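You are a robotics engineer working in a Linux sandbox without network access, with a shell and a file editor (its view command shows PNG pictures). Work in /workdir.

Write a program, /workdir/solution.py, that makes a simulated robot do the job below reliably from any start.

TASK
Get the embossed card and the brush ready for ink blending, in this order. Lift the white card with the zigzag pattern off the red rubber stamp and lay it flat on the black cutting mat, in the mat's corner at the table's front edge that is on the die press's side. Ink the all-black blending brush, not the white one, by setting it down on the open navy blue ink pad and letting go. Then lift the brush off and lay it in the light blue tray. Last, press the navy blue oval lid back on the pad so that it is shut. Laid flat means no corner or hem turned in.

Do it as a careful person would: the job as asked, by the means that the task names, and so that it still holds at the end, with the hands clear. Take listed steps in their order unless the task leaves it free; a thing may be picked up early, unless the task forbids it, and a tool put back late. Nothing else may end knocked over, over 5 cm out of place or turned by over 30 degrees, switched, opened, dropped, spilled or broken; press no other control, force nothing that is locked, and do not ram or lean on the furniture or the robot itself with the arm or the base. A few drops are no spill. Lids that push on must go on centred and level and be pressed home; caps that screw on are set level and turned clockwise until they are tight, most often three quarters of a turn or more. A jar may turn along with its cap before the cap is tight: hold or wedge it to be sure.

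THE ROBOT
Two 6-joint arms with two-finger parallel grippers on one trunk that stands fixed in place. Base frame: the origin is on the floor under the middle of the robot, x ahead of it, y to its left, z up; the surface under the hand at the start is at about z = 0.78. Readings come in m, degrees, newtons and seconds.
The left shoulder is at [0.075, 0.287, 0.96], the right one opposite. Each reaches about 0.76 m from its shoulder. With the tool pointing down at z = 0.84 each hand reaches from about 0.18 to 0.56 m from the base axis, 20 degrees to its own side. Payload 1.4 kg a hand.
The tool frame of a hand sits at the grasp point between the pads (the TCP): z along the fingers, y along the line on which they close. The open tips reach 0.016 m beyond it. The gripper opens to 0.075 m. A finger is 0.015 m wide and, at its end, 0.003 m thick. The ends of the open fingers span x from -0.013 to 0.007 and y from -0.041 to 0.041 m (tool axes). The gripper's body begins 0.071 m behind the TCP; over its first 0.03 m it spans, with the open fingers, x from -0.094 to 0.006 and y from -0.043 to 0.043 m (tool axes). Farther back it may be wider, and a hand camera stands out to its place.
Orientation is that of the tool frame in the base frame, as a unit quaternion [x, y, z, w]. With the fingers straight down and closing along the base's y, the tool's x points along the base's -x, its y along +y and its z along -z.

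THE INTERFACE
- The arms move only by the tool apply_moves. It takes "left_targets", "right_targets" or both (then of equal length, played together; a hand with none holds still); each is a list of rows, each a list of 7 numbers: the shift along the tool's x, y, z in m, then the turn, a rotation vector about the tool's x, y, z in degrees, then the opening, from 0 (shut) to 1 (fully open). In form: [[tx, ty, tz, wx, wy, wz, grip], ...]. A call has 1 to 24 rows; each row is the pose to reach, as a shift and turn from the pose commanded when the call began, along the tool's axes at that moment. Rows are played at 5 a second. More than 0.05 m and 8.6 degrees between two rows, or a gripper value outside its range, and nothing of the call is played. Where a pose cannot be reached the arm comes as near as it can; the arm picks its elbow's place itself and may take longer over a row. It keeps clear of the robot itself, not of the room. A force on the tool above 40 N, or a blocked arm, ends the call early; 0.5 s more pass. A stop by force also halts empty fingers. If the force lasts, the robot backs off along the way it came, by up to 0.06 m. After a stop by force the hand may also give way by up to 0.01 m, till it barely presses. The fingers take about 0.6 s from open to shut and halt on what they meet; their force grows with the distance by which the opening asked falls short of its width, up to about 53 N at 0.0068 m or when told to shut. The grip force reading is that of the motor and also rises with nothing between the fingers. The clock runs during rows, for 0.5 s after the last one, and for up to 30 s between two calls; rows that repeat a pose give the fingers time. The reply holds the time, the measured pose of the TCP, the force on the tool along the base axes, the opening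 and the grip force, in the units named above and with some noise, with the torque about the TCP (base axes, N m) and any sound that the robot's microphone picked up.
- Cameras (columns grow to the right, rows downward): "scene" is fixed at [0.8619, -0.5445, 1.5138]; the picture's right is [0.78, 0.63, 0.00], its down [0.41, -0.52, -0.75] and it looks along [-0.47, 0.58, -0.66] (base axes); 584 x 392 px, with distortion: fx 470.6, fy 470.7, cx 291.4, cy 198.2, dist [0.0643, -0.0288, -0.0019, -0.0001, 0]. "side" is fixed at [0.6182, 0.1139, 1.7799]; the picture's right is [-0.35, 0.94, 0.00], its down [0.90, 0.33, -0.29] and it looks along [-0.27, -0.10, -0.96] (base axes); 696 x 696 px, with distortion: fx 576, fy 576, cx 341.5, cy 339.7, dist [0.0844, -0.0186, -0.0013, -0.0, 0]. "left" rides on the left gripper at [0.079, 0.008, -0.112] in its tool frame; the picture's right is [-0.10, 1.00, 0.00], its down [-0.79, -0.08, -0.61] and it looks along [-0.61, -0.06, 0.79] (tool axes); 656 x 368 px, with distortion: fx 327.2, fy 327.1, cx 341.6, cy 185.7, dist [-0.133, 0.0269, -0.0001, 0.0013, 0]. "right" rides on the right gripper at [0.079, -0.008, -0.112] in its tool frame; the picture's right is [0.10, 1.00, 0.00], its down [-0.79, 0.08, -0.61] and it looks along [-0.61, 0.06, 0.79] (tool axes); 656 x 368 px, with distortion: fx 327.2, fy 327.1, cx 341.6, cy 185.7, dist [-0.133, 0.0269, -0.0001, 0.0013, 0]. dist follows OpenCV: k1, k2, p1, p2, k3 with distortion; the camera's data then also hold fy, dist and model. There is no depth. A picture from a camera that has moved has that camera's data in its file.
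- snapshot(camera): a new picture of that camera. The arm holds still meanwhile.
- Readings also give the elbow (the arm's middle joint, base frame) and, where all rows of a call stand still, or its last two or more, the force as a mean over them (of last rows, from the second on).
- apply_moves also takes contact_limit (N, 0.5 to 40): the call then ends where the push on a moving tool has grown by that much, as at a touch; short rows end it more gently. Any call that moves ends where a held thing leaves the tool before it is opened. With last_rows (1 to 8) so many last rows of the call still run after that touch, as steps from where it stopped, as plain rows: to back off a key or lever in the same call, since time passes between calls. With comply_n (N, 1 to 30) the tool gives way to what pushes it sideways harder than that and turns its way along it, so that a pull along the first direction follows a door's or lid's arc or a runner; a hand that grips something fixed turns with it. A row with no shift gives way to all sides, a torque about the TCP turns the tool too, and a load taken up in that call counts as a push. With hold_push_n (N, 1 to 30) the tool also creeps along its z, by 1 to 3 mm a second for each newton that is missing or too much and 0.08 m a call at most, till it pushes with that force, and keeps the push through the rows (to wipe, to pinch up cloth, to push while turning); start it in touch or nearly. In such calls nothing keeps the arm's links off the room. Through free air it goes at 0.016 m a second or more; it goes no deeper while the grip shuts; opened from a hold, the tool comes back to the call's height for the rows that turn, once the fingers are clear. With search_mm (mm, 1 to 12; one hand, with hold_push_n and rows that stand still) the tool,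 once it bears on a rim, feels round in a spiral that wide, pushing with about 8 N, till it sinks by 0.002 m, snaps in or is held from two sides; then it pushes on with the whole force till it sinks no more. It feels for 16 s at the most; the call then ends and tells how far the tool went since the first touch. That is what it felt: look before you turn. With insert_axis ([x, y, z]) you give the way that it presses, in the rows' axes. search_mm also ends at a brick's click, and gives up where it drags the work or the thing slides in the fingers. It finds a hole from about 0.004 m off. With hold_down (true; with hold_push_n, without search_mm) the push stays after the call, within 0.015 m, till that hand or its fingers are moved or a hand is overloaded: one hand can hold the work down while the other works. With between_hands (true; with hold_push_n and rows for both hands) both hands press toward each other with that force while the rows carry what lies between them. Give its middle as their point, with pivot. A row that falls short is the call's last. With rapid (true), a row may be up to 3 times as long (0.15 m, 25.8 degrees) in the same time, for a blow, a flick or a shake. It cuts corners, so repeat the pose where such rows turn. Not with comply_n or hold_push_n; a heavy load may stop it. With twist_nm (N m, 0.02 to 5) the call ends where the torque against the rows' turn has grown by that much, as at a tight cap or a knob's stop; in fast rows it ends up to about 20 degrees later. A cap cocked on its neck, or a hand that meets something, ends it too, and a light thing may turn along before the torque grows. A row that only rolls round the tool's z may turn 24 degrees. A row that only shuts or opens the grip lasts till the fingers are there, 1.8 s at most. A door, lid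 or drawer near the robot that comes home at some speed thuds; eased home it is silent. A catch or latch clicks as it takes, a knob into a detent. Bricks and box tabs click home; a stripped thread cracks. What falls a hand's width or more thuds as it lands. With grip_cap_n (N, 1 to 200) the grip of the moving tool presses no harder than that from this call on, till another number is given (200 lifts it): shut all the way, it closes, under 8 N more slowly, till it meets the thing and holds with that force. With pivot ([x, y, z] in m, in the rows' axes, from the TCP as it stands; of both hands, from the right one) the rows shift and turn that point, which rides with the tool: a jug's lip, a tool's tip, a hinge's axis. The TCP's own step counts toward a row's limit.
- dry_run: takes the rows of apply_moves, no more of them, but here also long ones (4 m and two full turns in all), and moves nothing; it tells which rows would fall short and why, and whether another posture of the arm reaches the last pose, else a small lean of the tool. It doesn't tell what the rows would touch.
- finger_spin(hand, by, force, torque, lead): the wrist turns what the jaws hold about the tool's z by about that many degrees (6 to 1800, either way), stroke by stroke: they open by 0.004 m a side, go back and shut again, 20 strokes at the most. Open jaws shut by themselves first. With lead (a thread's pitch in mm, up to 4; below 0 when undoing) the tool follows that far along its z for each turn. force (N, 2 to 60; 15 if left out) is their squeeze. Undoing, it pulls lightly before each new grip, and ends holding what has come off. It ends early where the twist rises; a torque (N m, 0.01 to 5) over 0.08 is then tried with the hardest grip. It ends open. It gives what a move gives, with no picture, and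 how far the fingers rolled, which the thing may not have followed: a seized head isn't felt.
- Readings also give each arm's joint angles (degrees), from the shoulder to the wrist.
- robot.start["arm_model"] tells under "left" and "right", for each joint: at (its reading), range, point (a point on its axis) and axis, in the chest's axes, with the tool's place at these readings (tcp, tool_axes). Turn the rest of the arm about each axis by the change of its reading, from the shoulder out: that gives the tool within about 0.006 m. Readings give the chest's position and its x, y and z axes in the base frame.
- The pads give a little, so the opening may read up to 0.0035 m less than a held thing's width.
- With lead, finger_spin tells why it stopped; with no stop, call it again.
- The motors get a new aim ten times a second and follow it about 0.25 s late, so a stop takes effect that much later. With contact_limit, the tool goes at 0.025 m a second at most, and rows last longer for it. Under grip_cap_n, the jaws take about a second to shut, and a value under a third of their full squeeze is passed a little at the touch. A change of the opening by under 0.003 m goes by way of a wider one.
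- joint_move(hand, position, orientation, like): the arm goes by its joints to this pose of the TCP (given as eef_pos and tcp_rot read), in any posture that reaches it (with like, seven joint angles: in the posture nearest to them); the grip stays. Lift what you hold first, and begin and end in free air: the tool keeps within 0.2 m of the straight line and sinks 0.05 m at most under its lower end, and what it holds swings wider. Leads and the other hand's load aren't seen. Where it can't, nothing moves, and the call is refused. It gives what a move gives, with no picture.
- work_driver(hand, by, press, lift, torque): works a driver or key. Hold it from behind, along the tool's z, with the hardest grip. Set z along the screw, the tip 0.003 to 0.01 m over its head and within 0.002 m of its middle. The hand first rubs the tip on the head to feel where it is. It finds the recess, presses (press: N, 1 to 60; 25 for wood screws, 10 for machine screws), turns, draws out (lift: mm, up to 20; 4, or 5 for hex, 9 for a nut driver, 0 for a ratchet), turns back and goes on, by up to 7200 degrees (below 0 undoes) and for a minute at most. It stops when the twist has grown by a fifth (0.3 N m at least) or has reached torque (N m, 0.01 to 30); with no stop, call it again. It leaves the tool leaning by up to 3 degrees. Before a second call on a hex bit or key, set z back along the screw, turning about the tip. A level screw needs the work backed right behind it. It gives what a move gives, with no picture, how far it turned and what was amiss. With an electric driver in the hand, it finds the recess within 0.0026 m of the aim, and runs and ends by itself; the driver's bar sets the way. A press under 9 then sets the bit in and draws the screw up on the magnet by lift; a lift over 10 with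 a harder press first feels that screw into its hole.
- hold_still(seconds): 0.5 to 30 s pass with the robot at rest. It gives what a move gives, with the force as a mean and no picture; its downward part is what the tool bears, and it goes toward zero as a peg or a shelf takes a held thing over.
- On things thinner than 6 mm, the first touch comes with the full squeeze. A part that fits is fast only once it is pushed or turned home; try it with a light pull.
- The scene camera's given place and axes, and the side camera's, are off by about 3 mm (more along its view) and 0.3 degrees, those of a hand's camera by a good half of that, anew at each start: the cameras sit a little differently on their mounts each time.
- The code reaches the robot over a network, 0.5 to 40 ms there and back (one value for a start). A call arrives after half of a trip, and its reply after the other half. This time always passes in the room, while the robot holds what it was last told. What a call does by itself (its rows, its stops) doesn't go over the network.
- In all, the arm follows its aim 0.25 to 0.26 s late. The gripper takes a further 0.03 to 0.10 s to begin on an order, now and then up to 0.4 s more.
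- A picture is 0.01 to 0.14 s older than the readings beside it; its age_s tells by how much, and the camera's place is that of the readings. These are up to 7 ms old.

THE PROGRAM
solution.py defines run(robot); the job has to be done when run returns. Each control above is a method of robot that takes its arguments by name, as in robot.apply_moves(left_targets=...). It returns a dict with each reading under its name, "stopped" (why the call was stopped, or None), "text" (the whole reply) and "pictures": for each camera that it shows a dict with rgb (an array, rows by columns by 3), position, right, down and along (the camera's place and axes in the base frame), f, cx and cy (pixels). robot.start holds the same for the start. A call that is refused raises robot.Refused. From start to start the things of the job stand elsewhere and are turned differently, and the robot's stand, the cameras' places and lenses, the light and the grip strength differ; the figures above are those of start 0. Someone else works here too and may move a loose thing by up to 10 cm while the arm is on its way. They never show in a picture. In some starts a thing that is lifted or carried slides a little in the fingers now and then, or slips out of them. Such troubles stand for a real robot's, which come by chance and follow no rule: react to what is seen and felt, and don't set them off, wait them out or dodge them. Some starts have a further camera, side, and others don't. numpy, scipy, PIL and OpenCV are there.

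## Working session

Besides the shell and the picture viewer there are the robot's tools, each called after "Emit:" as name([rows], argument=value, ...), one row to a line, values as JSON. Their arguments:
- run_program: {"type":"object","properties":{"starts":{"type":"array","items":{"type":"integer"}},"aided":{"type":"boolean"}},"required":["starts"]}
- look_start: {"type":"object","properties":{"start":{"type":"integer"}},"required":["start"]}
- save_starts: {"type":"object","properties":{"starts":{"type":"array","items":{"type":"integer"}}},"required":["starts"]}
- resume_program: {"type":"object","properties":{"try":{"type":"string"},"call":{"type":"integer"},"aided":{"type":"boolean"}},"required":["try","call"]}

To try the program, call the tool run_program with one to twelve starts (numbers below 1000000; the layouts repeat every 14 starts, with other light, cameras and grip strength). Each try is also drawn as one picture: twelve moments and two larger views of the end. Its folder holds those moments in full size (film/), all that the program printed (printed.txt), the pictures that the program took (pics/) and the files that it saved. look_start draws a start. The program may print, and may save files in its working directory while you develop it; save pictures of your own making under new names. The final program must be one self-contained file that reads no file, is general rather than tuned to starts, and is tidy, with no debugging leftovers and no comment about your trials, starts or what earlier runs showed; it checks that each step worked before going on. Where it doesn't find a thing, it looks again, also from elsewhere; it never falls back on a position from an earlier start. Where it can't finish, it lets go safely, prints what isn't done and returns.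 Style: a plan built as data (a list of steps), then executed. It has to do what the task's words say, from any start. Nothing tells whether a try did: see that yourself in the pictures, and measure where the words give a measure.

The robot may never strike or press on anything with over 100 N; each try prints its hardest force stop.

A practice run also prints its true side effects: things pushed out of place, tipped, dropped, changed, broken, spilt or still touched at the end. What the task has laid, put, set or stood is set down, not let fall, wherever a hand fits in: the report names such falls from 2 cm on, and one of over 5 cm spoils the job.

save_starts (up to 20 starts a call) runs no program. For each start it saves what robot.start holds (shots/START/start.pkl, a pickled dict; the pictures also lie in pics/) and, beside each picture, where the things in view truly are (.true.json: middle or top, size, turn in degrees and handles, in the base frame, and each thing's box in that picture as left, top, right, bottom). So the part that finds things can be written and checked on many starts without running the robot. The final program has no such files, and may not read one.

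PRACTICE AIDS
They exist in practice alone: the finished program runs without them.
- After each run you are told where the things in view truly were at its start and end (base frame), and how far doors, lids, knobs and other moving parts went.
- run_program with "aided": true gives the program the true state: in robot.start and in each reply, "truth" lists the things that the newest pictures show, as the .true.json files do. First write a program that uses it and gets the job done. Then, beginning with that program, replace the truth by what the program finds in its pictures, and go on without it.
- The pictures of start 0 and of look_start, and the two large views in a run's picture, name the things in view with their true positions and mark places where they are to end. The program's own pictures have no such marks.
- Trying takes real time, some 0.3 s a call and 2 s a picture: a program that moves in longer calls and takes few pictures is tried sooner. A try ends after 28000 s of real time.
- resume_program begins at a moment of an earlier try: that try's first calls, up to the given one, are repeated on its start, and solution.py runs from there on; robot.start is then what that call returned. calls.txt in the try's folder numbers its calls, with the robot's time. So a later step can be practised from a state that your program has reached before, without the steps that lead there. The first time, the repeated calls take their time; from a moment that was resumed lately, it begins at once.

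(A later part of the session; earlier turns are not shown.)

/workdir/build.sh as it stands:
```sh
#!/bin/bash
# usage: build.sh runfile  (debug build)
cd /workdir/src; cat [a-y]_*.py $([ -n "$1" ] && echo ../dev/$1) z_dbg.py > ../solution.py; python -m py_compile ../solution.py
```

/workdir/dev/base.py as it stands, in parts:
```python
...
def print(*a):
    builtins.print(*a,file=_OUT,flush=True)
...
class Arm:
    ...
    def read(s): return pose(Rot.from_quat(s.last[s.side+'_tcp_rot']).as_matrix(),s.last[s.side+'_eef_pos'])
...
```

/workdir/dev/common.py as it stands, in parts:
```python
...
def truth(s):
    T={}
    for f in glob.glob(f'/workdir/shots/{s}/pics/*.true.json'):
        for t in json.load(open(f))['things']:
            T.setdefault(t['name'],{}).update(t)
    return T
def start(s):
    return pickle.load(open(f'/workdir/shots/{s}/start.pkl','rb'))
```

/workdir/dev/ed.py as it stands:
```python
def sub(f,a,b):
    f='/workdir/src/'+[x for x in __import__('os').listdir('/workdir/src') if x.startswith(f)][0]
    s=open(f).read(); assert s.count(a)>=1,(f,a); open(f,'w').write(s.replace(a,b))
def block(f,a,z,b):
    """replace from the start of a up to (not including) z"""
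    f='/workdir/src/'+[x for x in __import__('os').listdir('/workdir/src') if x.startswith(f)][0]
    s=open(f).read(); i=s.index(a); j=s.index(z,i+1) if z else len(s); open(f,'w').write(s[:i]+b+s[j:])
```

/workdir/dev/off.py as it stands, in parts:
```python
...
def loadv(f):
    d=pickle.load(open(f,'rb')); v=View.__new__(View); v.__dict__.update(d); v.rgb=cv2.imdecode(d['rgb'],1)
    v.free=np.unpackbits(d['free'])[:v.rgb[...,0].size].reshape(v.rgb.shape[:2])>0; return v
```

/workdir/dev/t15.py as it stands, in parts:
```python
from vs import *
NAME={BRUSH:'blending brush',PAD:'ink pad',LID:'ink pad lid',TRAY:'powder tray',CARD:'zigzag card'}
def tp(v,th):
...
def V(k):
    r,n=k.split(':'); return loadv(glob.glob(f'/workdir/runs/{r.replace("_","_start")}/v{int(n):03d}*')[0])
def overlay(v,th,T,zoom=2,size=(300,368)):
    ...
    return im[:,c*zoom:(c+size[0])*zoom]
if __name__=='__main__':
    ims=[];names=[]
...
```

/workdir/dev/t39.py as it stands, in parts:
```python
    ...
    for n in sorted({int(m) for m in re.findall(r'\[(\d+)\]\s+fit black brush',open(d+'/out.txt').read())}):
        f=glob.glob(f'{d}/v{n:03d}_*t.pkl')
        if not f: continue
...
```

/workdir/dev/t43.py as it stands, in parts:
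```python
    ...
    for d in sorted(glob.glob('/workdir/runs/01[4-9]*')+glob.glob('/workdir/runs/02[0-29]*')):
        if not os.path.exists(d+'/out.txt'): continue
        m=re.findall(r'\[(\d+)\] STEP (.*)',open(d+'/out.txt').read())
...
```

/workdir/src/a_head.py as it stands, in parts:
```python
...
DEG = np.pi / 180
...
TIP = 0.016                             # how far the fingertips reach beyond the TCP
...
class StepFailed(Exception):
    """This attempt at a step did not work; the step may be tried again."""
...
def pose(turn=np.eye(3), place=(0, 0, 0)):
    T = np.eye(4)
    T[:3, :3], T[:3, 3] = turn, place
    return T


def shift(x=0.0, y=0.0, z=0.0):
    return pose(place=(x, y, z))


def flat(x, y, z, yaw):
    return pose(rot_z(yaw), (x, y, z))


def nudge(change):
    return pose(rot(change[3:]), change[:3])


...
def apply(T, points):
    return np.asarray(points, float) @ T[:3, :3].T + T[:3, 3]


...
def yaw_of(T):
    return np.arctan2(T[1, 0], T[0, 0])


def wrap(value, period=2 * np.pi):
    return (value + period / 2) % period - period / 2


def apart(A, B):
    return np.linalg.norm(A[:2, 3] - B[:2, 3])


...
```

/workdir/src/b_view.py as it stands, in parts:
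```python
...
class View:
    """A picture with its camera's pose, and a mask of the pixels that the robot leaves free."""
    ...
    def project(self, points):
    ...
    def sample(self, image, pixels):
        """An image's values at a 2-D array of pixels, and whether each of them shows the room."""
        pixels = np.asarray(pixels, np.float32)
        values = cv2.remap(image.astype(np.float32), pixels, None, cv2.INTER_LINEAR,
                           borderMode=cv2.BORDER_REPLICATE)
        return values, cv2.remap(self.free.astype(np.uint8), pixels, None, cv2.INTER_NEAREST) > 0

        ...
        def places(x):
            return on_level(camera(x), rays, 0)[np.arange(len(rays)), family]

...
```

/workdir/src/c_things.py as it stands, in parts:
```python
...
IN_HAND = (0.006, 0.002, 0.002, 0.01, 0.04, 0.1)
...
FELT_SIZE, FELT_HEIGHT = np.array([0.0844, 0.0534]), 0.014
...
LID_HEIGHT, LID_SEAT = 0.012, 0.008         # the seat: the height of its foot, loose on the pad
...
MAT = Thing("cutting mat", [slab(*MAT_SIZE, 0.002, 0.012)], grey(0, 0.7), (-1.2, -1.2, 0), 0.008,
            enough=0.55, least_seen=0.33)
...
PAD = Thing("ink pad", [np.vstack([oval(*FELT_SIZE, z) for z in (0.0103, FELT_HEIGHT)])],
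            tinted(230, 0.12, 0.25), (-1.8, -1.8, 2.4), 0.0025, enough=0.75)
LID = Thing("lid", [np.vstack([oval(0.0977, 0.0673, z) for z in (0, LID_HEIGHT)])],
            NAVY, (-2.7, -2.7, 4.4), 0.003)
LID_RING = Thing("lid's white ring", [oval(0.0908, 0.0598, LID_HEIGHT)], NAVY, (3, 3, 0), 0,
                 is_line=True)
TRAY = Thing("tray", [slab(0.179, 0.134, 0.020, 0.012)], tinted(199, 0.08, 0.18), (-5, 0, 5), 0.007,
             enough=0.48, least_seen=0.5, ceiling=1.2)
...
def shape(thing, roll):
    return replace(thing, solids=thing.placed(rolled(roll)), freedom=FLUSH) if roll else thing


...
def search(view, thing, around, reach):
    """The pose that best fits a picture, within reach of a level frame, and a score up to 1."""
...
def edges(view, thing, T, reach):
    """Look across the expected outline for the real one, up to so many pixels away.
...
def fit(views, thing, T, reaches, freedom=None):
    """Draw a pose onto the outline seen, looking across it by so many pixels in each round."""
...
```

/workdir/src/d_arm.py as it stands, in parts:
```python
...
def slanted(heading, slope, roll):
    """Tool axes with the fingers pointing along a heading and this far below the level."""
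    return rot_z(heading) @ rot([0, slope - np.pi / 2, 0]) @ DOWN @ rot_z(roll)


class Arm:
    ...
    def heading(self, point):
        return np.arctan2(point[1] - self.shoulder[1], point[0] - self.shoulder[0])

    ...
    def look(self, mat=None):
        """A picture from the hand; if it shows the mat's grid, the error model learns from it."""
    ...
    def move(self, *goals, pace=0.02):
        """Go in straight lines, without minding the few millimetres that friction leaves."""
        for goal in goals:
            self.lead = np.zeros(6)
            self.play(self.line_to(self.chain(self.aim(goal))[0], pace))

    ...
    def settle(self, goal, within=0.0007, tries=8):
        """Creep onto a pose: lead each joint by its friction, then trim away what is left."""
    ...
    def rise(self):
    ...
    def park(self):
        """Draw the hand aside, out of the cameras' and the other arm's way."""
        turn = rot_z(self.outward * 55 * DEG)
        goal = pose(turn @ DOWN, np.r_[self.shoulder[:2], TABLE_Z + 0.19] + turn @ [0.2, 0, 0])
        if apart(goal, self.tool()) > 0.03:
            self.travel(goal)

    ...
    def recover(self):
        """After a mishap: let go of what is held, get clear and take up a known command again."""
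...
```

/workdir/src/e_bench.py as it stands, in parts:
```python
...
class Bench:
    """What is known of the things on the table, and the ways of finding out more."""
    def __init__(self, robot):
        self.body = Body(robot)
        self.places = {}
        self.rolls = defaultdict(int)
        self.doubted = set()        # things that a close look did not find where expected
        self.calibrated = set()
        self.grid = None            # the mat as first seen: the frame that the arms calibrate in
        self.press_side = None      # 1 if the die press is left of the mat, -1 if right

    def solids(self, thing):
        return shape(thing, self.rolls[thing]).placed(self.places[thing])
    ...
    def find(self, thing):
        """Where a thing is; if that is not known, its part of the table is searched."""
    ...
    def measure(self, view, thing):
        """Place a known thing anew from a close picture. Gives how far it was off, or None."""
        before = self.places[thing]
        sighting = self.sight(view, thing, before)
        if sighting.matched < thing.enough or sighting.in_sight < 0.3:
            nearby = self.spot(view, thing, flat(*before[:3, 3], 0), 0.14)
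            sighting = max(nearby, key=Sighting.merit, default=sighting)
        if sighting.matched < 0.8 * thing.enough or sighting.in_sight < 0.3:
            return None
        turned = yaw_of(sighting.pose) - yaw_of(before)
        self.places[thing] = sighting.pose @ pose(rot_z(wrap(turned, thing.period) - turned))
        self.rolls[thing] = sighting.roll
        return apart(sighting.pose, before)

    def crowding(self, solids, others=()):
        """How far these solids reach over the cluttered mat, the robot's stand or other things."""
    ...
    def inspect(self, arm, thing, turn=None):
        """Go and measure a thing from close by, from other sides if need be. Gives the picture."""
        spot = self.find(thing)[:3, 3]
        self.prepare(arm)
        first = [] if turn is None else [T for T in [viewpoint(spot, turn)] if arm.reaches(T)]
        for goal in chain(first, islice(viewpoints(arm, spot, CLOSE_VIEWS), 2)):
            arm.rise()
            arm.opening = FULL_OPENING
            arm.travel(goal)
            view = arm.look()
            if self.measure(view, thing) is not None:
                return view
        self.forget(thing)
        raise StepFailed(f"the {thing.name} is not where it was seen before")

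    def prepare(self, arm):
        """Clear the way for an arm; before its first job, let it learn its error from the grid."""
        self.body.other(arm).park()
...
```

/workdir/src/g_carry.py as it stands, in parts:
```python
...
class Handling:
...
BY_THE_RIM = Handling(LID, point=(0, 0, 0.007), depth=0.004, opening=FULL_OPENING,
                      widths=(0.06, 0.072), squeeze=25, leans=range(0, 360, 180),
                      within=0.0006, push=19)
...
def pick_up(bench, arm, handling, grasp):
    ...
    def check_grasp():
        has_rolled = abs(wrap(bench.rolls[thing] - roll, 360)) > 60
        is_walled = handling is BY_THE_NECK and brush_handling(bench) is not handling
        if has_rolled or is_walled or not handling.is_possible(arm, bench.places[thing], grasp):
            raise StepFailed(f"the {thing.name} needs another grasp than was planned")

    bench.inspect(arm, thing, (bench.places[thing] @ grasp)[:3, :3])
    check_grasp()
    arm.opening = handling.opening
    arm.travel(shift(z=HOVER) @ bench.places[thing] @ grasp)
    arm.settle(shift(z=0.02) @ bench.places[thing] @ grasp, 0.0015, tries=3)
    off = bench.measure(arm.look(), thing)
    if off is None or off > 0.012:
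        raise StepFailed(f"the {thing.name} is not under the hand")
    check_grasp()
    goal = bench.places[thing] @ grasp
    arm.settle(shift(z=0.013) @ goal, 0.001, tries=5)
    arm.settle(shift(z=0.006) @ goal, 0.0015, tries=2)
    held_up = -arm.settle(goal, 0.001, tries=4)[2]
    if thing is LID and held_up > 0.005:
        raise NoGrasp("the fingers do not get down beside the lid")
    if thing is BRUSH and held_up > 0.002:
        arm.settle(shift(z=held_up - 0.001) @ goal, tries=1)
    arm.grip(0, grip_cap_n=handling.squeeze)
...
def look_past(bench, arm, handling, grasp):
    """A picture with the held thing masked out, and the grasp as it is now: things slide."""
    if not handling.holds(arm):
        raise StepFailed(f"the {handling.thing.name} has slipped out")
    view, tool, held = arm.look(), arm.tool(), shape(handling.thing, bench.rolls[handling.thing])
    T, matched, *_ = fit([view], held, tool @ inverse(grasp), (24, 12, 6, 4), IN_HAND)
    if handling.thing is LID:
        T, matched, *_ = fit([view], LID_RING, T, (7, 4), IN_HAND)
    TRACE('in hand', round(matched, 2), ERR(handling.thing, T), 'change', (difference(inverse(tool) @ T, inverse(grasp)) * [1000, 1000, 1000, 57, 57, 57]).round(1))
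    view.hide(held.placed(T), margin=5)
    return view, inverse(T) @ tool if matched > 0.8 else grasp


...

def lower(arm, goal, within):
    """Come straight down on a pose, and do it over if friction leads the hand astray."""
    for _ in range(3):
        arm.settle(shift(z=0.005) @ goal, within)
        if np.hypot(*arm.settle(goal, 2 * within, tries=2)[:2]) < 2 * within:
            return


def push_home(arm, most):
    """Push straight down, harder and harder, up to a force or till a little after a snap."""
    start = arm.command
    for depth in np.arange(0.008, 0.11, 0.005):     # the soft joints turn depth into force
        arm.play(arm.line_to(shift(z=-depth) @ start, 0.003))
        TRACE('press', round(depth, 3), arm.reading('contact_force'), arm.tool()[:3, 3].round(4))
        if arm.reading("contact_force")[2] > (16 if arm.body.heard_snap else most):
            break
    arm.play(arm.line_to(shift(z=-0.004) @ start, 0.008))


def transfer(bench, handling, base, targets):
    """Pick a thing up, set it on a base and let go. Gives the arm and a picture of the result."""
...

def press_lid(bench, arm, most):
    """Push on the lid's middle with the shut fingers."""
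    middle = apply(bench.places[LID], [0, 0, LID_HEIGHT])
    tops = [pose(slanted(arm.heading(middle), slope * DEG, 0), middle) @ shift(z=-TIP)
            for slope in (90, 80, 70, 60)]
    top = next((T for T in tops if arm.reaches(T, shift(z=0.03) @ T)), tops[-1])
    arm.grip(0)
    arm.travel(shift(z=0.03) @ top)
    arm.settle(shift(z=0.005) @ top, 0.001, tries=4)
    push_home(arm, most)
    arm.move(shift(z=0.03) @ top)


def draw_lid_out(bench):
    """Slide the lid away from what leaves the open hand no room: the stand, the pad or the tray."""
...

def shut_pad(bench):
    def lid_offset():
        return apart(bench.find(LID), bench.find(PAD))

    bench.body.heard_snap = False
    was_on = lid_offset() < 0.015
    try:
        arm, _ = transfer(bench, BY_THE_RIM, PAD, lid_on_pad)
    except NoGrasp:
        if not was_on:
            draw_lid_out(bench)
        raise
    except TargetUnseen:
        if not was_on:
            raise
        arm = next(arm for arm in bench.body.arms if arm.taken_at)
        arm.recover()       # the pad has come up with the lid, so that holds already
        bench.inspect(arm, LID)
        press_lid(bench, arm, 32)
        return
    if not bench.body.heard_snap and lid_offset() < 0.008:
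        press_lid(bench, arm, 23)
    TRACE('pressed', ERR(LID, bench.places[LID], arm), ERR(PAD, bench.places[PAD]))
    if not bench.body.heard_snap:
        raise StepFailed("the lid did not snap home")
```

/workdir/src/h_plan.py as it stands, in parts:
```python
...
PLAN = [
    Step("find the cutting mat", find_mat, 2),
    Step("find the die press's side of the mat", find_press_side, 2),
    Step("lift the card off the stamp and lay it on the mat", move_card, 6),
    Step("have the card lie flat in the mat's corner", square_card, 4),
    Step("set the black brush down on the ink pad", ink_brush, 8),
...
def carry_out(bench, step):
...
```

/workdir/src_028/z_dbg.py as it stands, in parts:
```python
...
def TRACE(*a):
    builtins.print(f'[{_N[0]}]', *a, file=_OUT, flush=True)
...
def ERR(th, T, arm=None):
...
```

View /workdir/dev/t.png

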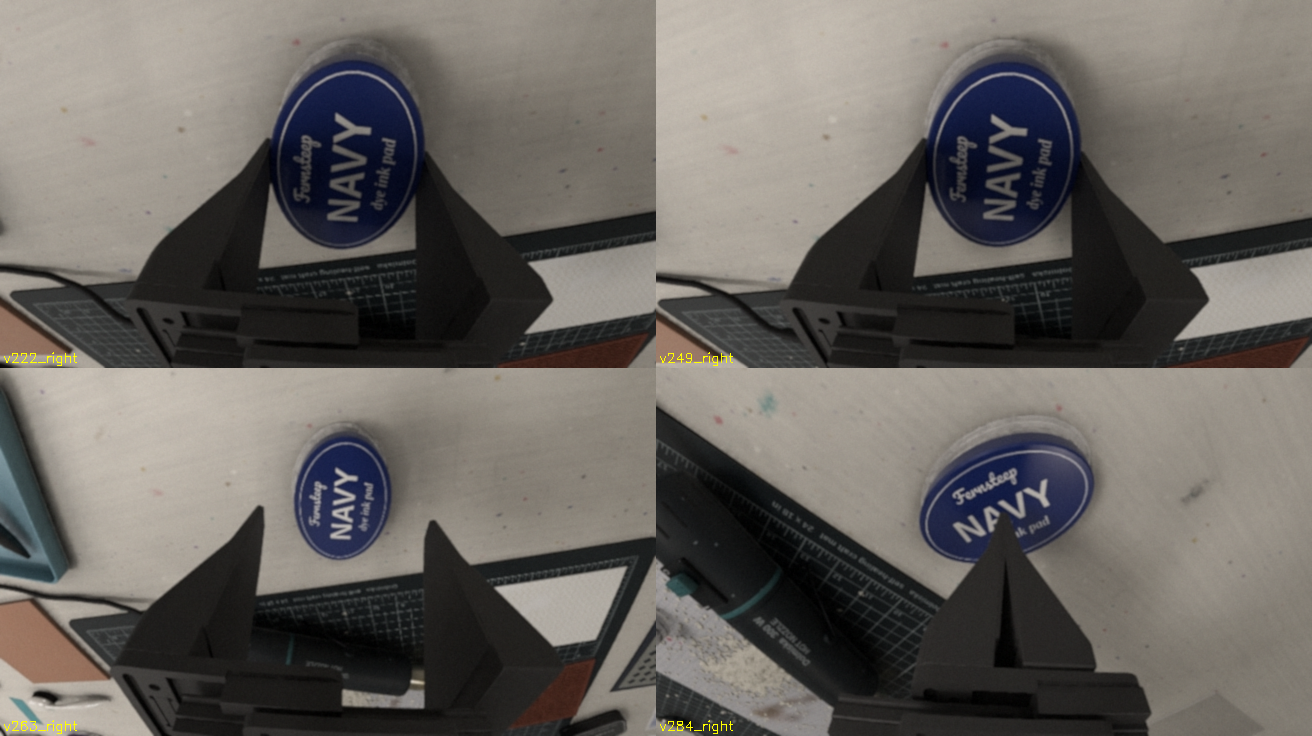

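```bash
cd /workdir; ./build.sh; cd dev; cat off.py | head -30; cat > t40.py <<'EOF'
from t15 import *
import re,time
FACE = np.stack(np.meshgrid(np.arange(-0.05, 0.05, 0.0005), np.arange(-0.035, 0.035, 0.0005), LID_HEIGHT), -1)[:, :, 0]

def lid_face(view, T):
    level, free = view.sample(LID_RING.level(view), view.project(apply(T, FACE)))
    detail = level - cv2.GaussianBlur(level, (0, 0), 6)
    detail /= np.sqrt(cv2.GaussianBlur(detail ** 2, (0, 0), 8)) + 0.2
    return np.uint8(np.clip(128 + 50 * detail * free, 0, 255))

def fit_print(view, face, T):
    inside = np.uint8(np.linalg.norm(FACE[..., :2] / FELT_SIZE, axis=2) < 0.48)
    marks = cv2.goodFeaturesToTrack(face, 80, 0.1, 5, mask=inside)[:, 0]
    def on_lid(cells):
        return FACE[0, 0] + np.c_[cells * 0.0005, np.zeros(len(cells))]
    for levels in (2, 1, 0):
        found, ok, _ = cv2.calcOpticalFlowPyrLK(face, lid_face(view, T), marks, None, winSize=(15, 15), maxLevel=levels)
        pixels = view.project(apply(T, on_lid(found)))
        points, normals, ring, *_ = edges(view, LID_RING, T, 4)
        def misses(x):
            return np.r_[(view.project(apply(T @ nudge(x), on_lid(marks))) - pixels).ravel(), ((view.project(apply(T @ nudge(x), points)) - ring) * normals).sum(1)]
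        r = least_squares(misses, np.zeros(6), loss='cauchy', f_scale=0.5 + levels, x_scale=[1, 1, 1, 20, 20, 20], max_nfev=20)
        T = T @ nudge(r.x)
    return T, (np.abs(r.fun[:2 * len(marks)]) < 0.7).mean()

def cases(d):
    L=open(d+'/out.txt').read().split('\n')
    i=[k for k,l in enumerate(L) if 'STEP press the lid' in l]
    if not i: return None,[]
    ref=None; last=None; out=[]
    for l in L[i[0]:]:
        m=re.match(r'\[(\d+)\]\s+(fit lid \S+ \S+ \S+|in hand \S+) at \[([^\]]*)\] (\S+)',l)
        if m:
            c=(int(m.group(1)),m.group(2)[:7],flat(*map(float,m.group(3).split()),float(m.group(4))*DEG))
            if ref is None: last=c
            else: out.append(c)
        if '] width' in l and ref is None: ref=last
    return ref,out
if __name__=='__main__':
  for d in sorted(glob.glob('/workdir/runs/'+sys.argv[1])):
    if not os.path.exists(d+'/out.txt'): continue
    ref,cs=cases(d)
    if not ref: continue
    ld=lambda n: loadv(glob.glob(f'{d}/v{n:03d}_*')[0])
    try: v=ld(ref[0])
    except IndexError: continue
    T0=fit([v],LID_RING,ref[2],(7,4),(0.02,0.02,0.01,1e-5,1e-5,0.3)).pose; face=lid_face(v,T0)
    s=d[14:]
    for n,k,T in cs[:int(sys.argv[2])]:
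        v=ld(n); t=v.truth['ink pad lid']
        T=fit([v],LID,T,(24,12,6,4),IN_HAND).pose; T=fit([v],LID_RING,T,(7,4),IN_HAND).pose
        t0=time.time(); P,q=fit_print(v,face,T)
        s+=f" | {n}{k[0]} q{q:.1f} t{np.arccos(min(1,P[2,2]))/DEG:.1f}/{t['tilt']} y{wrap(yaw_of(T)/DEG-t['yaw'],180):.0f}>{wrap(yaw_of(P)/DEG-t['yaw'],180):.0f}"
    print(s)
EOF
python t40.py '02[5-9]_*' 6
```

```text
import glob,pickle,json,sys,time
for f in sorted(glob.glob('/workdir/src/[a-y]_*.py')): exec(compile(open(f).read(),f,'exec'))
from common import truth,start
np.set_printoptions(suppress=True,linewidth=200,precision=3)
def TRACE(*a): pass
class Fake:
    def __init__(s,n): s.start=start(n)
def loadv(f):
    d=pickle.load(open(f,'rb')); v=View.__new__(View); v.__dict__.update(d); v.rgb=cv2.imdecode(d['rgb'],1)
    v.free=np.unpackbits(d['free'])[:v.rgb[...,0].size].reshape(v.rgb.shape[:2])>0; return v
025_start10 | 117i q1.0 t0.7/1 y-1>-1 | 128f q1.0 t5.5/5 y2>-1 | 134f q1.0 t5.3/5 y2>-1 | 150i q1.0 t4.3/4 y2>-0 | 157i q1.0 t4.3/4 y2>-1 | 174f q1.0 t2.6/2 y0>-1
025_start2 | 183i q1.0 t1.2/2 y0>-0 | 188i q1.0 t0.8/2 y0>0 | 208f q1.0 t1.1/0 y-0>-0
025_start3 | 138i q1.0 t0.5/1 y0>0 | 144i q1.0 t0.5/0 y0>0 | 161f q1.0 t0.5/0 y0>0
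025_start5 | 222i q1.0 t0.7/1 y0>1 | 227i q1.0 t0.3/0 y1>1 | 246f q1.0 t0.5/0 y1>1
025_start6 | 174i q1.0 t0.8/1 y-0>0 | 179i q1.0 t0.1/0 y-0>-0 | 202f q1.0 t0.5/0 y-1>-0
025_start7 | 157f q1.0 t1.5/0 y0>-0 | 163f q1.0 t1.6/0 y0>0 | 176i q1.0 t1.7/0 y-0>-1 | 180i q1.0 t1.2/1 y-0>-1 | 205f q1.0 t1.9/0 y0>-0
026_start12 | 244i q1.0 t0.4/1 y-0>-0 | 254f q1.0 t17.6/17 y4>-0 | 259f q1.0 t17.5/17 y5>-0 | 259f q1.0 t17.5/17 y5>-0 | 269f q1.0 t15.6/16 y4>-1 | 269f q1.0 t15.6/16 y4>-1
026_start13 | 449f q1.0 t0.2/0 y-0>0 | 455f q1.0 t0.1/0 y0>0 | 464i q1.0 t0.8/0 y-1>-0 | 470i q1.0 t0.3/0 y0>0 | 491f q1.0 t0.6/0 y-1>-0
026_start4 | 203f q1.0 t1.1/0 y-0>-1 | 209f q1.0 t1.0/0 y-0>-1 | 223i q1.0 t0.6/1 y0>-0 | 230i q1.0 t0.5/1 y-0>-0 | 249f q1.0 t1.5/0 y-0>-1
026_start8 | 210i q1.0 t0.7/1 y0>-0 | 221f q0.3 t27.3/17 y-0>-8 | 221f q1.0 t16.6/17 y7>-0 | 223f q0.2 t18.1/17 y-7>-22 | 223f q1.0 t16.6/17 y3>-0 | 229f q1.0 t16.7/17 y6>0
026_start9 | 167i q1.0 t0.7/1 y-0>-0 | 177f q1.0 t1.0/0 y0>0 | 181f q1.0 t0.9/0 y1>0 | 190i q1.0 t1.0/0 y0>0 | 194i q1.0 t0.5/1 y-0>-0 | 210f q1.0 t0.8/0 y-0>-0
027_start11 | 219i q1.0 t0.4/0 y-0>-0 | 225i q1.0 t0.1/1 y0>0 | 242f q1.0 t0.2/0 y0>0 | 246f q1.0 t0.0/0 y0>0 | 255i q1.0 t0.2/0 y0>1 | 262i q1.0 t0.2/1 y0>0
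027_start3 | 212f q1.0 t0.2/0 y-0>-0 | 216f q1.0 t0.1/0 y-0>-0 | 228i q1.0 t1.2/2 y-1>-1 | 235i q1.0 t0.3/0 y-0>-0 | 257f q1.0 t0.4/0 y0>0
027_start5 | 327i q1.0 t0.5/1 y1>1 | 331i q1.0 t0.7/1 y-0>0 | 341f q1.0 t5.5/6 y-2>0 | 345f q1.0 t5.6/6 y-2>0 | 354i q1.0 t5.1/5 y-2>0 | 358i q1.0 t5.4/5 y-3>-0
027_start7 | 336f q1.0 t12.2/13 y-5>-0 | 342f q1.0 t12.2/13 y-5>-0 | 352f q1.0 t12.3/13 y-4>1 | 356f q1.0 t12.4/13 y-4>0 | 366f q1.0 t12.2/13 y-4>0 | 371f q1.0 t12.3/13 y-5>0
028_start1 | 199i q1.0 t0.7/1 y-0>-0 | 214f q1.0 t0.7/0 y0>1 | 214f q1.0 t0.7/0 y0>1 | 218f q1.0 t0.6/0 y0>1 | 227i q1.0 t0.7/1 y-0>0 | 233i q1.0 t0.3/0 y-0>0
028_start10 | 229i q1.0 t0.2/0 y-0>-0 | 236i q1.0 t0.3/1 y-1>-1 | 254f q1.0 t0.2/0 y0>0 | 260f q1.0 t0.3/0 y-0>-0 | 272i q1.0 t0.8/1 y-1>-1 | 279i q1.0 t0.4/1 y-1>-1
028_start13 | 182f q1.0 t0.3/0 y-0>0 | 188f q1.0 t0.2/0 y-0>0 | 200i q1.0 t1.1/1 y-1>-0 | 204i q1.0 t0.6/0 y-0>-0 | 221f q1.0 t0.6/0 y-0>0
028_start2 | 286f q1.0 t2.5/2 y-2>-1 | 290f q1.0 t2.5/2 y-2>-0 | 301i q1.0 t2.4/2 y-2>-0 | 308i q1.0 t2.1/2 y-1>-0 | 327f q1.0 t1.2/0 y0>1
028_start6 | 598i q1.0 t0.8/1 y0>1 | 612f q0.2 t21.8/15 y8>9 | 612f q1.0 t14.7/15 y-3>0 | 616f q1.0 t15.0/15 y-6>-0 | 630i q1.0 t13.4/13 y-6>-0 | 633i q1.0 t13.5/14 y-6>-0
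028_start7 | 394f q1.0 t1.9/0 y-0>-1 | 398f q1.0 t1.6/0 y-0>-1 | 407i q1.0 t1.3/0 y0>-0 | 411i q1.0 t2.0/3 y-0>-0 | 431f q1.0 t2.0/0 y1>0
029_start41 | 202i q1.0 t0.7/0 y0>1 | 209i q1.0 t0.3/1 y0>0 | 234f q1.0 t0.5/0 y0>1
029_start42 | 206i q1.0 t0.5/1 y-1>-1 | 212i q1.0 t0.4/1 y-1>-0 | 239f q1.0 t0.5/0 y-0>-0
029_start44 | 200i q1.0 t1.3/2 y-0>-1 | 204i q1.0 t0.5/1 y0>-0 | 222f q1.0 t1.1/0 y0>0
029_start45 | 188i q1.0 t0.8/1 y-0>-0 | 194i q1.0 t0.3/0 y-1>-0 | 217f q1.0 t0.3/0 y-0>-0
029_start46 | 218i q1.0 t1.4/2 y-1>-1 | 222i q1.0 t0.3/1 y-0>-0 | 263f q1.0 t2.6/2 y-1>-1 | 289f q1.0 t7.0/7 y-4>-1 | 293f q1.0 t7.1/7 y-4>-1 | 308i q1.0 t7.7/8 y-4>0
029_start47 | 211i q1.0 t0.6/1 y0>1 | 218i q1.0 t0.5/0 y0>0 | 240f q1.0 t0.5/0 y1>1
029_start50 | 185i q1.0 t0.5/1 y-1>-1 | 189i q1.0 t0.2/0 y-0>-0 | 209f q1.0 t0.5/0 y0>0
029_start52 | 178i q1.0 t0.3/0 y-0>-0 | 182i q1.0 t0.3/0 y-0>-1 | 204f q0.9 t0.8/0 y1>-1 | 204f q0.9 t0.8/0 y1>-1
029_start54 | 201i q1.0 t0.5/1 y-1>-0 | 205i q1.0 t0.3/1 y0>0 | 227f q1.0 t0.5/0 y-0>-0
```

```bash
cd /workdir; for d in runs/02[0-9]_start*; do python - "$d" <<'EOF'
import sys,re
d=sys.argv[1]
try: L=open(d+'/out.txt').read().split('\n')
except: sys.exit()
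step='';buf=[]
for l in L:
    if 'STEP' in l: step=l.split('STEP')[1][:8]
    if 'in hand' in l: buf=[]
    m=re.search(r'settle (\d) \[.*?\] \[(.*?)\]',l)
    if m: buf.append(f"{m.group(1)}:({','.join(m.group(2).split())})")
    if '] set at' in l and (len(buf)>2 or (buf and buf[0][0] in '567')): print(d[5:],step,' '.join(buf))
EOF
done; grep -n "def slide" -A42 src/f_card.py
```

```text
022_start28  press t 7:(0.,-0.4,2.4) 0:(-0.7,0.4,-0.4)
022_start30  press t 5:(0.2,0.4,0.) 1:(0.3,0.8,0.5)
022_start31  press t 7:(0.5,-1.3,3.3) 0:(0.2,-0.4,0.1)
022_start32  press t 6:(-0.2,0.4,0.6) 0:(0.7,-0.7,-0.7)
022_start37  press t 7:(-0.2,-0.,-2.1) 1:(0.4,-0.,-0.5)
022_start38  press t 5:(0.,-0.4,-0.7) 0:(-0.3,-0.4,-0.4)
022_start39  press t 5:(-0.4,-0.1,-0.6) 0:(0.2,0.8,-0.)
024_start36  press t 4:(0.3,0.3,-0.5) 1:(0.6,-1.2,-0.2) 7:(-0.8,0.8,-0.2) 1:(-0.2,-3.,-1.7) 7:(0.8,0.1,2.7) 1:(0.3,-2.4,-1.5)
025_start10  press t 7:(-0.5,-0.4,-0.9) 1:(-0.4,-0.5,-0.1)
025_start6  press t 6:(0.,0.1,-0.2) 0:(-0.3,-0.,-1.1)
025_start7  press t 7:(-0.7,-0.1,-0.5) 0:(0.6,0.1,0.7)
027_start3  press t 6:(0.1,0.5,0.3) 0:(-1.1,-0.2,0.)
027_start5  press t 7:(-1.5,-0.5,-0.5) 1:(-1.5,-0.7,-3.2) 3:(0.2,0.3,-0.6) 1:(-1.8,-0.8,-3.6) 4:(-0.1,0.1,-0.7) 1:(-1.1,-0.5,-3.1)
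027_start5  press t 6:(0.3,-0.5,-0.8) 0:(-0.7,-0.8,0.1)
028_start1  press t 7:(0.9,-1.5,3.4) 0:(0.2,-0.8,-0.5)
028_start10  press t 7:(-0.5,-0.2,-0.6) 0:(-1.1,-0.,-0.4)
028_start6  press t 7:(-1.,-0.6,-1.) 1:(-1.3,-1.,-2.7) 7:(-2.2,-1.8,-1.) 1:(-1.2,-0.9,-3.) 3:(-0.2,-0.,-0.5) 1:(-1.4,-1.4,-3.)
029_start41  press t 0:(-0.1,0.2,0.) 1:(0.5,1.5,0.9) 5:(0.5,0.3,-0.3) 0:(0.6,0.3,0.2)
029_start42  press t 7:(0.1,-0.5,1.9) 1:(-0.9,-0.5,-1.7)
029_start46  press t 3:(0.4,0.2,0.1) 1:(-0.3,-1.4,-0.3) 7:(-2.,-1.3,-1.5) 1:(-1.3,-1.,-2.) 7:(0.7,0.2,-0.5) 1:(-0.6,-0.7,-1.9)
029_start47  press t 6:(-0.1,0.2,-0.6) 0:(-0.4,0.,1.)
029_start52  press t 7:(1.2,-0.9,-0.3) 1:(0.1,-0.6,-0.3)
029_start54  press t 5:(-0.3,-0.3,0.1) 0:(-0.9,0.2,-0.6)
103:def slide(bench, arm, thing, goal):
104-    """Shift and turn a flat thing toward a pose under two fingertips. Gives whether it could."""
105-    here = bench.resting(thing, bench.places[thing])
106-    turn = np.clip(wrap(yaw_of(goal) - yaw_of(here), np.pi), -40 * DEG, 40 * DEG)
107-    heading = arm.heading((here + goal)[:3, 3] / 2)
108-    touch = [0, 0, np.vstack(thing.solids)[:, 2].max() - 0.002]
109-    for facing, slope in product((heading, heading / 2, 0), (85, 75, 65, 57, 50, 100)):
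110-        axes = [slanted(facing + part * turn, slope * DEG, 0) for part in (-0.5, 0.5)]
111-        start, end = (pose(a, apply(T, touch) - a @ [0.005, 0, TIP])
112-                      for a, T in zip(axes, (here, goal)))
113-        if arm.reaches(start, end, shift(z=0.04) @ start, shift(z=0.04) @ end,
114-                       margin=2 * DEG, opening=SLIDING_OPENING):
115-            arm.opening = SLIDING_OPENING
116-            bench.places[thing] = flat(*goal[:3, 3], yaw_of(here) + turn)
117-            stroke(arm, start, end)
118-            return True
119-    return False
120-
121-
122-def look_at_card(bench, arm):
123-    bench.find(STAMP)
124-    bench.measure(bench.inspect(arm, CARD), STAMP)
125-
126-
127-def scoop_card(bench, arm, scoop):
128-    """Slip the lower finger under the card's overhang and pinch it."""
129-    def hand(ahead, height):
130-        return sideways(bench.places[CARD] @ scoop.lip, scoop.roll, SCOOP_SLOPE, SCOOP_OPENING,
131-                        ahead, MAT_Z + height)
132-
133-    arm.opening = SCOOP_OPENING
134-    arm.travel(hand(-0.015, 0.05))
135-    off = bench.measure(arm.look(), CARD)
136-    if off is not None and off > 0.012:
137-        raise StepFailed("the card has been moved")
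138-    arm.settle(hand(-0.012, 0.012), 0.0015, tries=3)
139-    felt = -0.004 - arm.settle(hand(-0.010, -0.004), 0.001, tries=3)[2]     # the mat's real height
140-    for ahead in np.linspace(-0.006, SCOOP_DEPTH, 4):
141-        arm.settle(hand(ahead, felt - 0.001), 0.001, tries=2)
142-    arm.grip(LOOSE_OPENING, grip_cap_n=200)
143-    arm.settle(sideways(bench.places[CARD] @ scoop.lip, scoop.roll, SCOOP_SLOPE, LOOSE_OPENING,
144-                        SCOOP_DEPTH + 0.009, STAMP_Z + 0.031), tries=1)
145-    TRACE('loose', ERR(CARD, bench.places[CARD], arm))
```

```bash
cd /workdir/dev; cat > e14.py <<'EOF'
from ed import *
sub('a_', '''def wrap(value''', '''def tilt_of(T):
    return np.arctan2(np.hypot(*T[:2, 2]), T[2, 2])


def wrap(value''')
s=open('/workdir/src/c_things.py').read()
s+='''class Lettering:
    """The print on the lid, as seen while it lay flat. It shows tilts that an oval outline hides."""
    CELL = 0.0005
    FACE = np.stack(np.meshgrid(np.arange(-0.05, 0.05, CELL), np.arange(-0.035, 0.035, CELL),
                                LID_HEIGHT), -1)[:, :, 0]

    def __init__(self, view, T):
        self.face = self.squared_up(view, fit([view], LID_RING, T, (7, 4)).pose)
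        inside = np.uint8(np.linalg.norm(self.FACE[..., :2] / FELT_SIZE, axis=2) < 0.48)
        self.marks = cv2.goodFeaturesToTrack(self.face, 80, 0.1, 5, mask=inside)

    def squared_up(self, view, T):
        level, free = view.sample(LID_RING.level(view), view.project(apply(T, self.FACE)))
        detail = level - cv2.GaussianBlur(level, (0, 0), 6)
        detail /= np.sqrt(cv2.GaussianBlur(detail ** 2, (0, 0), 8)) + 0.2
        return np.uint8(np.clip(128 + 50 * detail * free, 0, 255))

    def pixels(self, view, T, marks):
        return view.project(apply(T, self.FACE[0, 0] + self.CELL * marks[:, 0] @ np.eye(2, 3)))

    def track(self, view, T):
        """Draw a pose onto the letters and the ring. Gives it, and the share of marks that fit."""
        for level in (2, 1, 0):
            moved = cv2.calcOpticalFlowPyrLK(self.face, self.squared_up(view, T), self.marks, None,
                                             winSize=(15, 15), maxLevel=level)[0]
            letters = self.pixels(view, T, moved)
            points, normals, ring, _, _ = edges(view, LID_RING, T, 4)

            def misses(x):
                across = ((view.project(apply(T @ nudge(x), points)) - ring) * normals).sum(1)
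                return np.r_[(self.pixels(view, T @ nudge(x), self.marks) - letters).ravel(), across]

            best = least_squares(misses, np.zeros(6), loss="cauchy", f_scale=0.5 + level,
                                 x_scale=np.repeat([1, 20], 3), max_nfev=20)
            T = T @ nudge(best.x)
        return T, (np.abs(best.fun[:letters.size]) < 0.7).mean()

    def locate(self, view, T):
        """The lid's exact pose near a rough one, or None if the print is not made out."""
        for turn in (np.eye(4), flat(0, 0, 0, np.pi)):
            found, share = self.track(view, T @ turn)
            if share > 0.6:
                return found @ turn
        return None


'''
open('/workdir/src/c_things.py','w').write(s)
EOF
cp -r ../src ../src_029; python e14.py; cat > t41.py <<'EOF'
from t40 import *
D=[]
for d in sorted(glob.glob('/workdir/runs/'+sys.argv[1])):
    if not os.path.exists(d+'/out.txt'): continue
    ref,cs=cases(d)
    if not ref: continue
    ld=lambda n: loadv(glob.glob(f'{d}/v{n:03d}_*')[0])
    v=ld(ref[0]); L=Lettering(v,ref[2]); s=d[14:]+f' {len(L.marks)}'
    for n,k,T in [ref]+cs[:2]:
        v=ld(n); t=v.truth['ink pad lid']; fl=np.random.rand()<.5
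        if fl: T=T@flat(0,0,0,np.pi)
        if k[0]=='i':
            T=fit([v],LID,T,(24,12,6,4),IN_HAND).pose; R=fit([v],LID_RING,T,(7,4),IN_HAND).pose
        else: R=T=fit([v],LID,flat(*T[:2,3],0.78,yaw_of(T)),(20,10,4)).pose
        P=L.locate(v,T); w=L.track(v,T@flat(0,0,0,np.pi*(not fl)))[1]
        s+=f" | {k[0]} {((P-R)[:3,3]*1000).round(1)} t{tilt_of(P)/DEG:.1f}/{t['tilt']} wrong{w:.2f}"
    print(s)
EOF
python t41.py '02[29]_*'
```

```text
029_start41 77 | f [-0.   0.6 -0.2] t0.1/0 wrong0.16 | i [ 0.1 -0.   0.1] t0.7/0 wrong0.16 | i [ 0.  -0.   0.1] t0.3/1 wrong0.14
029_start42 75 | f [0.1 1.2 1.3] t0.1/0 wrong0.16 | i [-0.2 -0.3 -0.5] t0.5/1 wrong0.15 | i [-0.2 -0.3 -0.5] t0.4/1 wrong0.14
029_start44 69 | f [0.2 1.1 0.9] t0.2/0 wrong0.12 | i [-0.1  0.1  0.2] t1.3/2 wrong0.17 | i [ 0.2  0.1 -0.3] t0.5/1 wrong0.17
029_start45 63 | f [-0.1 -0.4  0.1] t0.2/0 wrong0.14 | i [-0.  -0.1 -0.1] t0.8/1 wrong0.16 | i [-0.  -0.1 -0. ] t0.3/0 wrong0.16
029_start46 72 | f [-0.   0.4  0.1] t0.2/0 wrong0.17 | i [-0.  -0.   0.1] t1.4/2 wrong0.14 | i [ 0.2 -0.1 -0.3] t0.3/1 wrong0.14
029_start47 76 | f [-0.1  0.6 -0.1] t0.1/0 wrong0.16 | i [-0.  -0.1  0.2] t0.6/1 wrong0.17 | i [-0.  -0.   0.1] t0.5/0 wrong0.19
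029_start50 67 | f [0.1 0.9 0.6] t0.2/0 wrong0.18 | i [ 0.  -0.1 -0.1] t0.5/1 wrong0.16 | i [ 0.  -0.3 -0.5] t0.2/0 wrong0.19
029_start52 71 | f [-0.7  0.5  0.3] t0.3/0 wrong0.23 | i [ 0.  -0.  -0.1] t0.3/0 wrong0.14 | i [ 0.2 -0.2 -0.4] t0.3/0 wrong0.15
029_start54 68 | f [0.1 0.8 0.8] t0.1/0 wrong0.13 | i [-0.  -0.1 -0.1] t0.5/1 wrong0.17 | i [-0.1 -0.4 -0.6] t0.3/1 wrong0.18
```

```bash
cd /workdir/dev; cat > e15.py <<'EOF'
from ed import *
sub('c_', '''        """The lid's exact pose near a rough one, or None if the print is not made out."""''',
'''        """The lid's exact pose near a rough one; the rough one if the print is not made out."""''')
sub('c_', '''                return found @ turn
        return None''', '''                return found @ turn
        return T''')
sub('c_', '''"""The print on the lid, as seen while it lay flat. It shows tilts that an oval outline hides."""''', '''"""The print on the lid, as seen while it lay flat. It shows tilts that the outline hides."""''')
sub('c_', '''                across = ((view.project(apply(T @ nudge(x), points)) - ring) * normals).sum(1)
                return np.r_[(self.pixels(view, T @ nudge(x), self.marks) - letters).ravel(), across]
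''', '''                return np.r_[(self.pixels(view, T @ nudge(x), self.marks) - letters).ravel(),
                             ((view.project(apply(T @ nudge(x), points)) - ring) * normals).sum(1)]
''')
sub('e_', '''        self.press_side = None      # 1 if the die press is left of the mat, -1 if right
''', '''        self.press_side = None      # 1 if the die press is left of the mat, -1 if right
        self.lettering = None
''')
sub('e_', '''        self.rolls[thing] = sighting.roll
        return''', '''        self.rolls[thing] = sighting.roll
        if thing is LID and self.lettering:
            self.places[LID] = self.lettering.locate(view, self.places[LID])
        return''')
sub('g_', '''    off = bench.measure(arm.look(), thing)
    if off is None or off > 0.012:
        raise StepFailed(f"the {thing.name} is not under the hand")
    check_grasp()
''', '''    view = arm.look()
    off = bench.measure(view, thing)
    if off is None or off > 0.012:
        raise StepFailed(f"the {thing.name} is not under the hand")
    if thing is LID and not bench.lettering:
        bench.lettering = Lettering(view, bench.places[LID])
    check_grasp()
''')
sub('g_', '''        T, matched, *_ = fit([view], LID_RING, T, (7, 4), IN_HAND)
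''', '''        T, matched, *_ = fit([view], LID_RING, bench.lettering.locate(view, T), (7, 4), IN_HAND)
''')
block('g_', 'def lower(', 'def push_home', '''def lower(arm, goal, within):
    """Line up just over a pose, then come straight down on it."""
    arm.settle(shift(z=0.006) @ goal, within)
    arm.settle(goal, 2 * within, tries=2)


''')
s=open('/workdir/src/g_carry.py').read()
s=s.replace('''def press_lid(bench, arm, most):
    """Push on the lid's middle with the shut fingers."""
    middle = apply(bench.places[LID], [0, 0, LID_HEIGHT])
    tops = [pose(slanted(arm.heading(middle), slope * DEG, 0), middle) @ shift(z=-TIP)
''','''def press_lid(bench, arm, most, where=(0, 0)):
    """Push on a spot of the lid with the shut fingers, and look how it lies then."""
    spot = apply(bench.places[LID], [*where, LID_HEIGHT])
    tops = [pose(slanted(arm.heading(spot), slope * DEG, 0), spot) @ shift(z=-TIP)
''').replace('''    push_home(arm, most)
    arm.move(shift(z=0.03) @ top)
''','''    push_home(arm, most)
    arm.move(shift(z=0.03) @ top)
    bench.inspect(arm, LID, top[:3, :3])
''')
s=s[:s.index('def shut_pad')]+'''def shut_pad(bench):
    def is_on(within=0.015, tilt=np.pi):
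        return apart(bench.find(LID), bench.find(PAD)) < within and tilt_of(bench.find(LID)) < tilt

    bench.body.heard_snap, is_fast, was_on = False, False, is_on()
    try:
        arm, _ = transfer(bench, BY_THE_RIM, PAD, lid_on_pad)
    except NoGrasp:
        if not was_on:
            draw_lid_out(bench)
        raise
    except TargetUnseen:
        if not was_on:
            raise
        arm, is_fast = next(arm for arm in bench.body.arms if arm.taken_at), True
        arm.recover()       # the pad has come up with the lid: it is either shut or jammed
        bench.inspect(arm, LID)
    TRACE('released', ERR(LID, bench.places[LID], arm), ERR(PAD, bench.places[PAD]))
    if is_fast and not is_on(tilt=3.5 * DEG):
        uphill = bench.places[LID][2, :2]
        press_lid(bench, arm, 23, uphill / np.linalg.norm(uphill) * FELT_SIZE / 2)
        is_fast = False
    elif is_fast or (not bench.body.heard_snap and is_on(0.003, 1.5 * DEG)):
        press_lid(bench, arm, 23 if is_fast else 15)
    TRACE('pressed', ERR(LID, bench.places[LID], arm), ERR(PAD, bench.places[PAD]))
    if not ((is_fast or bench.body.heard_snap) and is_on(tilt=3.5 * DEG)):
        raise StepFailed("the lid did not snap home")


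'''
open('/workdir/src/g_carry.py','w').write(s)
EOF
python e15.py; cat > x_lid.py <<'EOF'
def run(robot):
    import pickle, glob
    def loadv(f):
        d=pickle.load(open(f,'rb')); v=View.__new__(View); v.__dict__.update(d); v.rgb=cv2.imdecode(d['rgb'],1)
        v.free=np.unpackbits(d['free'])[:v.rgb[...,0].size].reshape(v.rgb.shape[:2])>0; return v
    s0 = pickle.load(open('/workdir/shots/46/start.pkl', 'rb'))
    robot.start = {**s0, **robot.start, 'arm_model': s0['arm_model'], 'pictures': s0['pictures']}
    bench = Bench(robot); arm = bench.body.arms[1]
    v = loadv('/workdir/runs/029_start46/v204_right.pkl'); arm.error, arm.mount = v.error, v.mount
    bench.lettering = Lettering(v, flat(0.26, -0.092, 0.783, 89 * DEG))
    bench.places.update({LID: flat(0.384, -0.06, 0.79, -17 * DEG), PAD: flat(0.383, -0.06, 0.782, 163 * DEG), MAT: flat(0.706, -0.099, 0.781, 0), TRAY: flat(0.3, -0.3, 0.78, 0)})
    bench.grid = bench.places[MAT]; bench.calibrated.add(arm); arm.opening = 0
    arm.rise(); bench.inspect(arm, LID)
    TRACE('RESULT', carry_out(bench, PLAN[6])); arm.park()


EOF
cd ..; ./build.sh x_lid.py; ls shots | tr '\n' ' '; sed -n 280,290p runs/029_start46/calls.txt; grep 'fit tray' runs/029_start46/out.txt | tail -1
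```

```text
0 1 10 11 12 13 14 15 16 17 18 19 2 28 3 33 36 38 4 5 6 7 8 9 280 349.9 s apply_moves
281 350.8 s apply_moves
282 352.9 s apply_moves
283 353.9 s apply_moves
284 353.9 s snapshot
285 355.2 s apply_moves
286 356.3 s apply_moves
287 357.2 s apply_moves
288 359.8 s apply_moves
289 359.8 s snapshot
290 361.0 s apply_moves
[196]    fit tray 0 0.9 0.71 at [ 0.3   -0.373  0.781] 158 ERR [-2.5  2.2  0.9] -0.6 tilt 0/0
```

Emit:
save_starts(starts=[46])

```text
shots/46: start.pkl, pics/000_scene.true.json, pics/000_right.true.json, pics/000_left.true.json, pics/000_side.true.json
```

Emit:
resume_program(try="029_start46", call=284, aided=true)

```text
start 46: the program ran to its end; ended at 799 s after 469 calls; force stops 0; side effects: none; picture: runs/031_start46/film.png
truly, at the start (base frame, m): zigzag card middle [0.742, 0.069, 0.789], its own corners [[0.654, 0.069, 0.789], [0.72, -0.016, 0.788], [0.831, 0.07, 0.789], [0.764, 0.155, 0.789]], 100% lying open; near left corner of the cutting mat top [0.555, 0.105, 0.782], turned -90.0 degrees; blending brush middle [0.377, 0.118, 0.792], turned -15.0 degrees; ink pad middle [0.379, -0.069, 0.787], turned -16.0 degrees; powder tray top [0.302, -0.375, 0.783], turned 159.0 degrees; ink pad lid middle [0.26, -0.1, 0.786], turned -90.0 degrees; heat tool switch middle [0.517, -0.178, 0.838], slid to 0.0 (shut 0.0, open 0.01); powder tray middle [0.302, -0.375, 0.791], turned 159.0 degrees; heat tool middle [0.546, -0.122, 0.808], turned 62.0 degrees; heat tool stand middle [0.543, -0.129, 0.793], turned to -0.0 degrees (shut 0.0, open 80.0); clear press plate middle [0.485, 0.318, 0.781], turned -88.0 degrees
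truly, at the end (base frame, m): zigzag card middle [0.556, 0.111, 0.783], its own corners [[0.502, 0.041, 0.783], [0.61, 0.041, 0.783], [0.611, 0.181, 0.783], [0.503, 0.181, 0.783]], 100% lying open; near left corner of the cutting mat top [0.556, 0.104, 0.782], turned -90.0 degrees; blending brush middle [0.301, -0.377, 0.796], turned -175.0 degrees; ink pad middle [0.374, -0.076, 0.787], turned -16.0 degrees; powder tray top [0.302, -0.375, 0.783], turned 159.0 degrees; powder tray middle [0.302, -0.375, 0.791], turned 159.0 degrees; heatproof tile middle [0.508, -0.505, 0.783], turned -90.0 degrees; clear press plate middle [0.485, 0.318, 0.781], turned -88.0 degrees; card offcut middle [0.54, 0.448, 0.78], its own corners [[0.491, 0.448, 0.78], [0.497, 0.425, 0.78], [0.589, 0.448, 0.78], [0.583, 0.471, 0.78]], 100% lying open; heat tool cord middle [0.495, -0.691, 0.785]
truly, parts that move: heat tool switch slides from 0 (shut) to 10 (open) mm: 0 at the start, 0 to 0 on the way, 0 at the end; heat tool stand turns from 0 (shut) to 80 (open) degrees: -0 at the start, -0 to -0 on the way, -0 at the end; press bed slides from 0 (shut) to 270 (open) mm: 0 at the start, 0 to 0 on the way, 0 at the end; die press crank turns from 0 (shut) to 1432 (open) degrees: 0 at the start, 0 to 0 on the way, 0 at the end
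Trying to press the lid on the ink pad: the lid did not snap home
Trying to press the lid on the ink pad: the lid did not snap home
Trying to press the lid on the ink pad: the lid did not snap home
Trying to press the lid on the ink pad: the lid did not snap home
Trying to press the lid on the ink pad: the lid did not snap home
Trying to press the lid on the ink pad: the lid did not snap home
Trying to press the lid on the ink pad: the lid did not snap home
Trying to press the lid on the ink pad: the lid did not snap home
```

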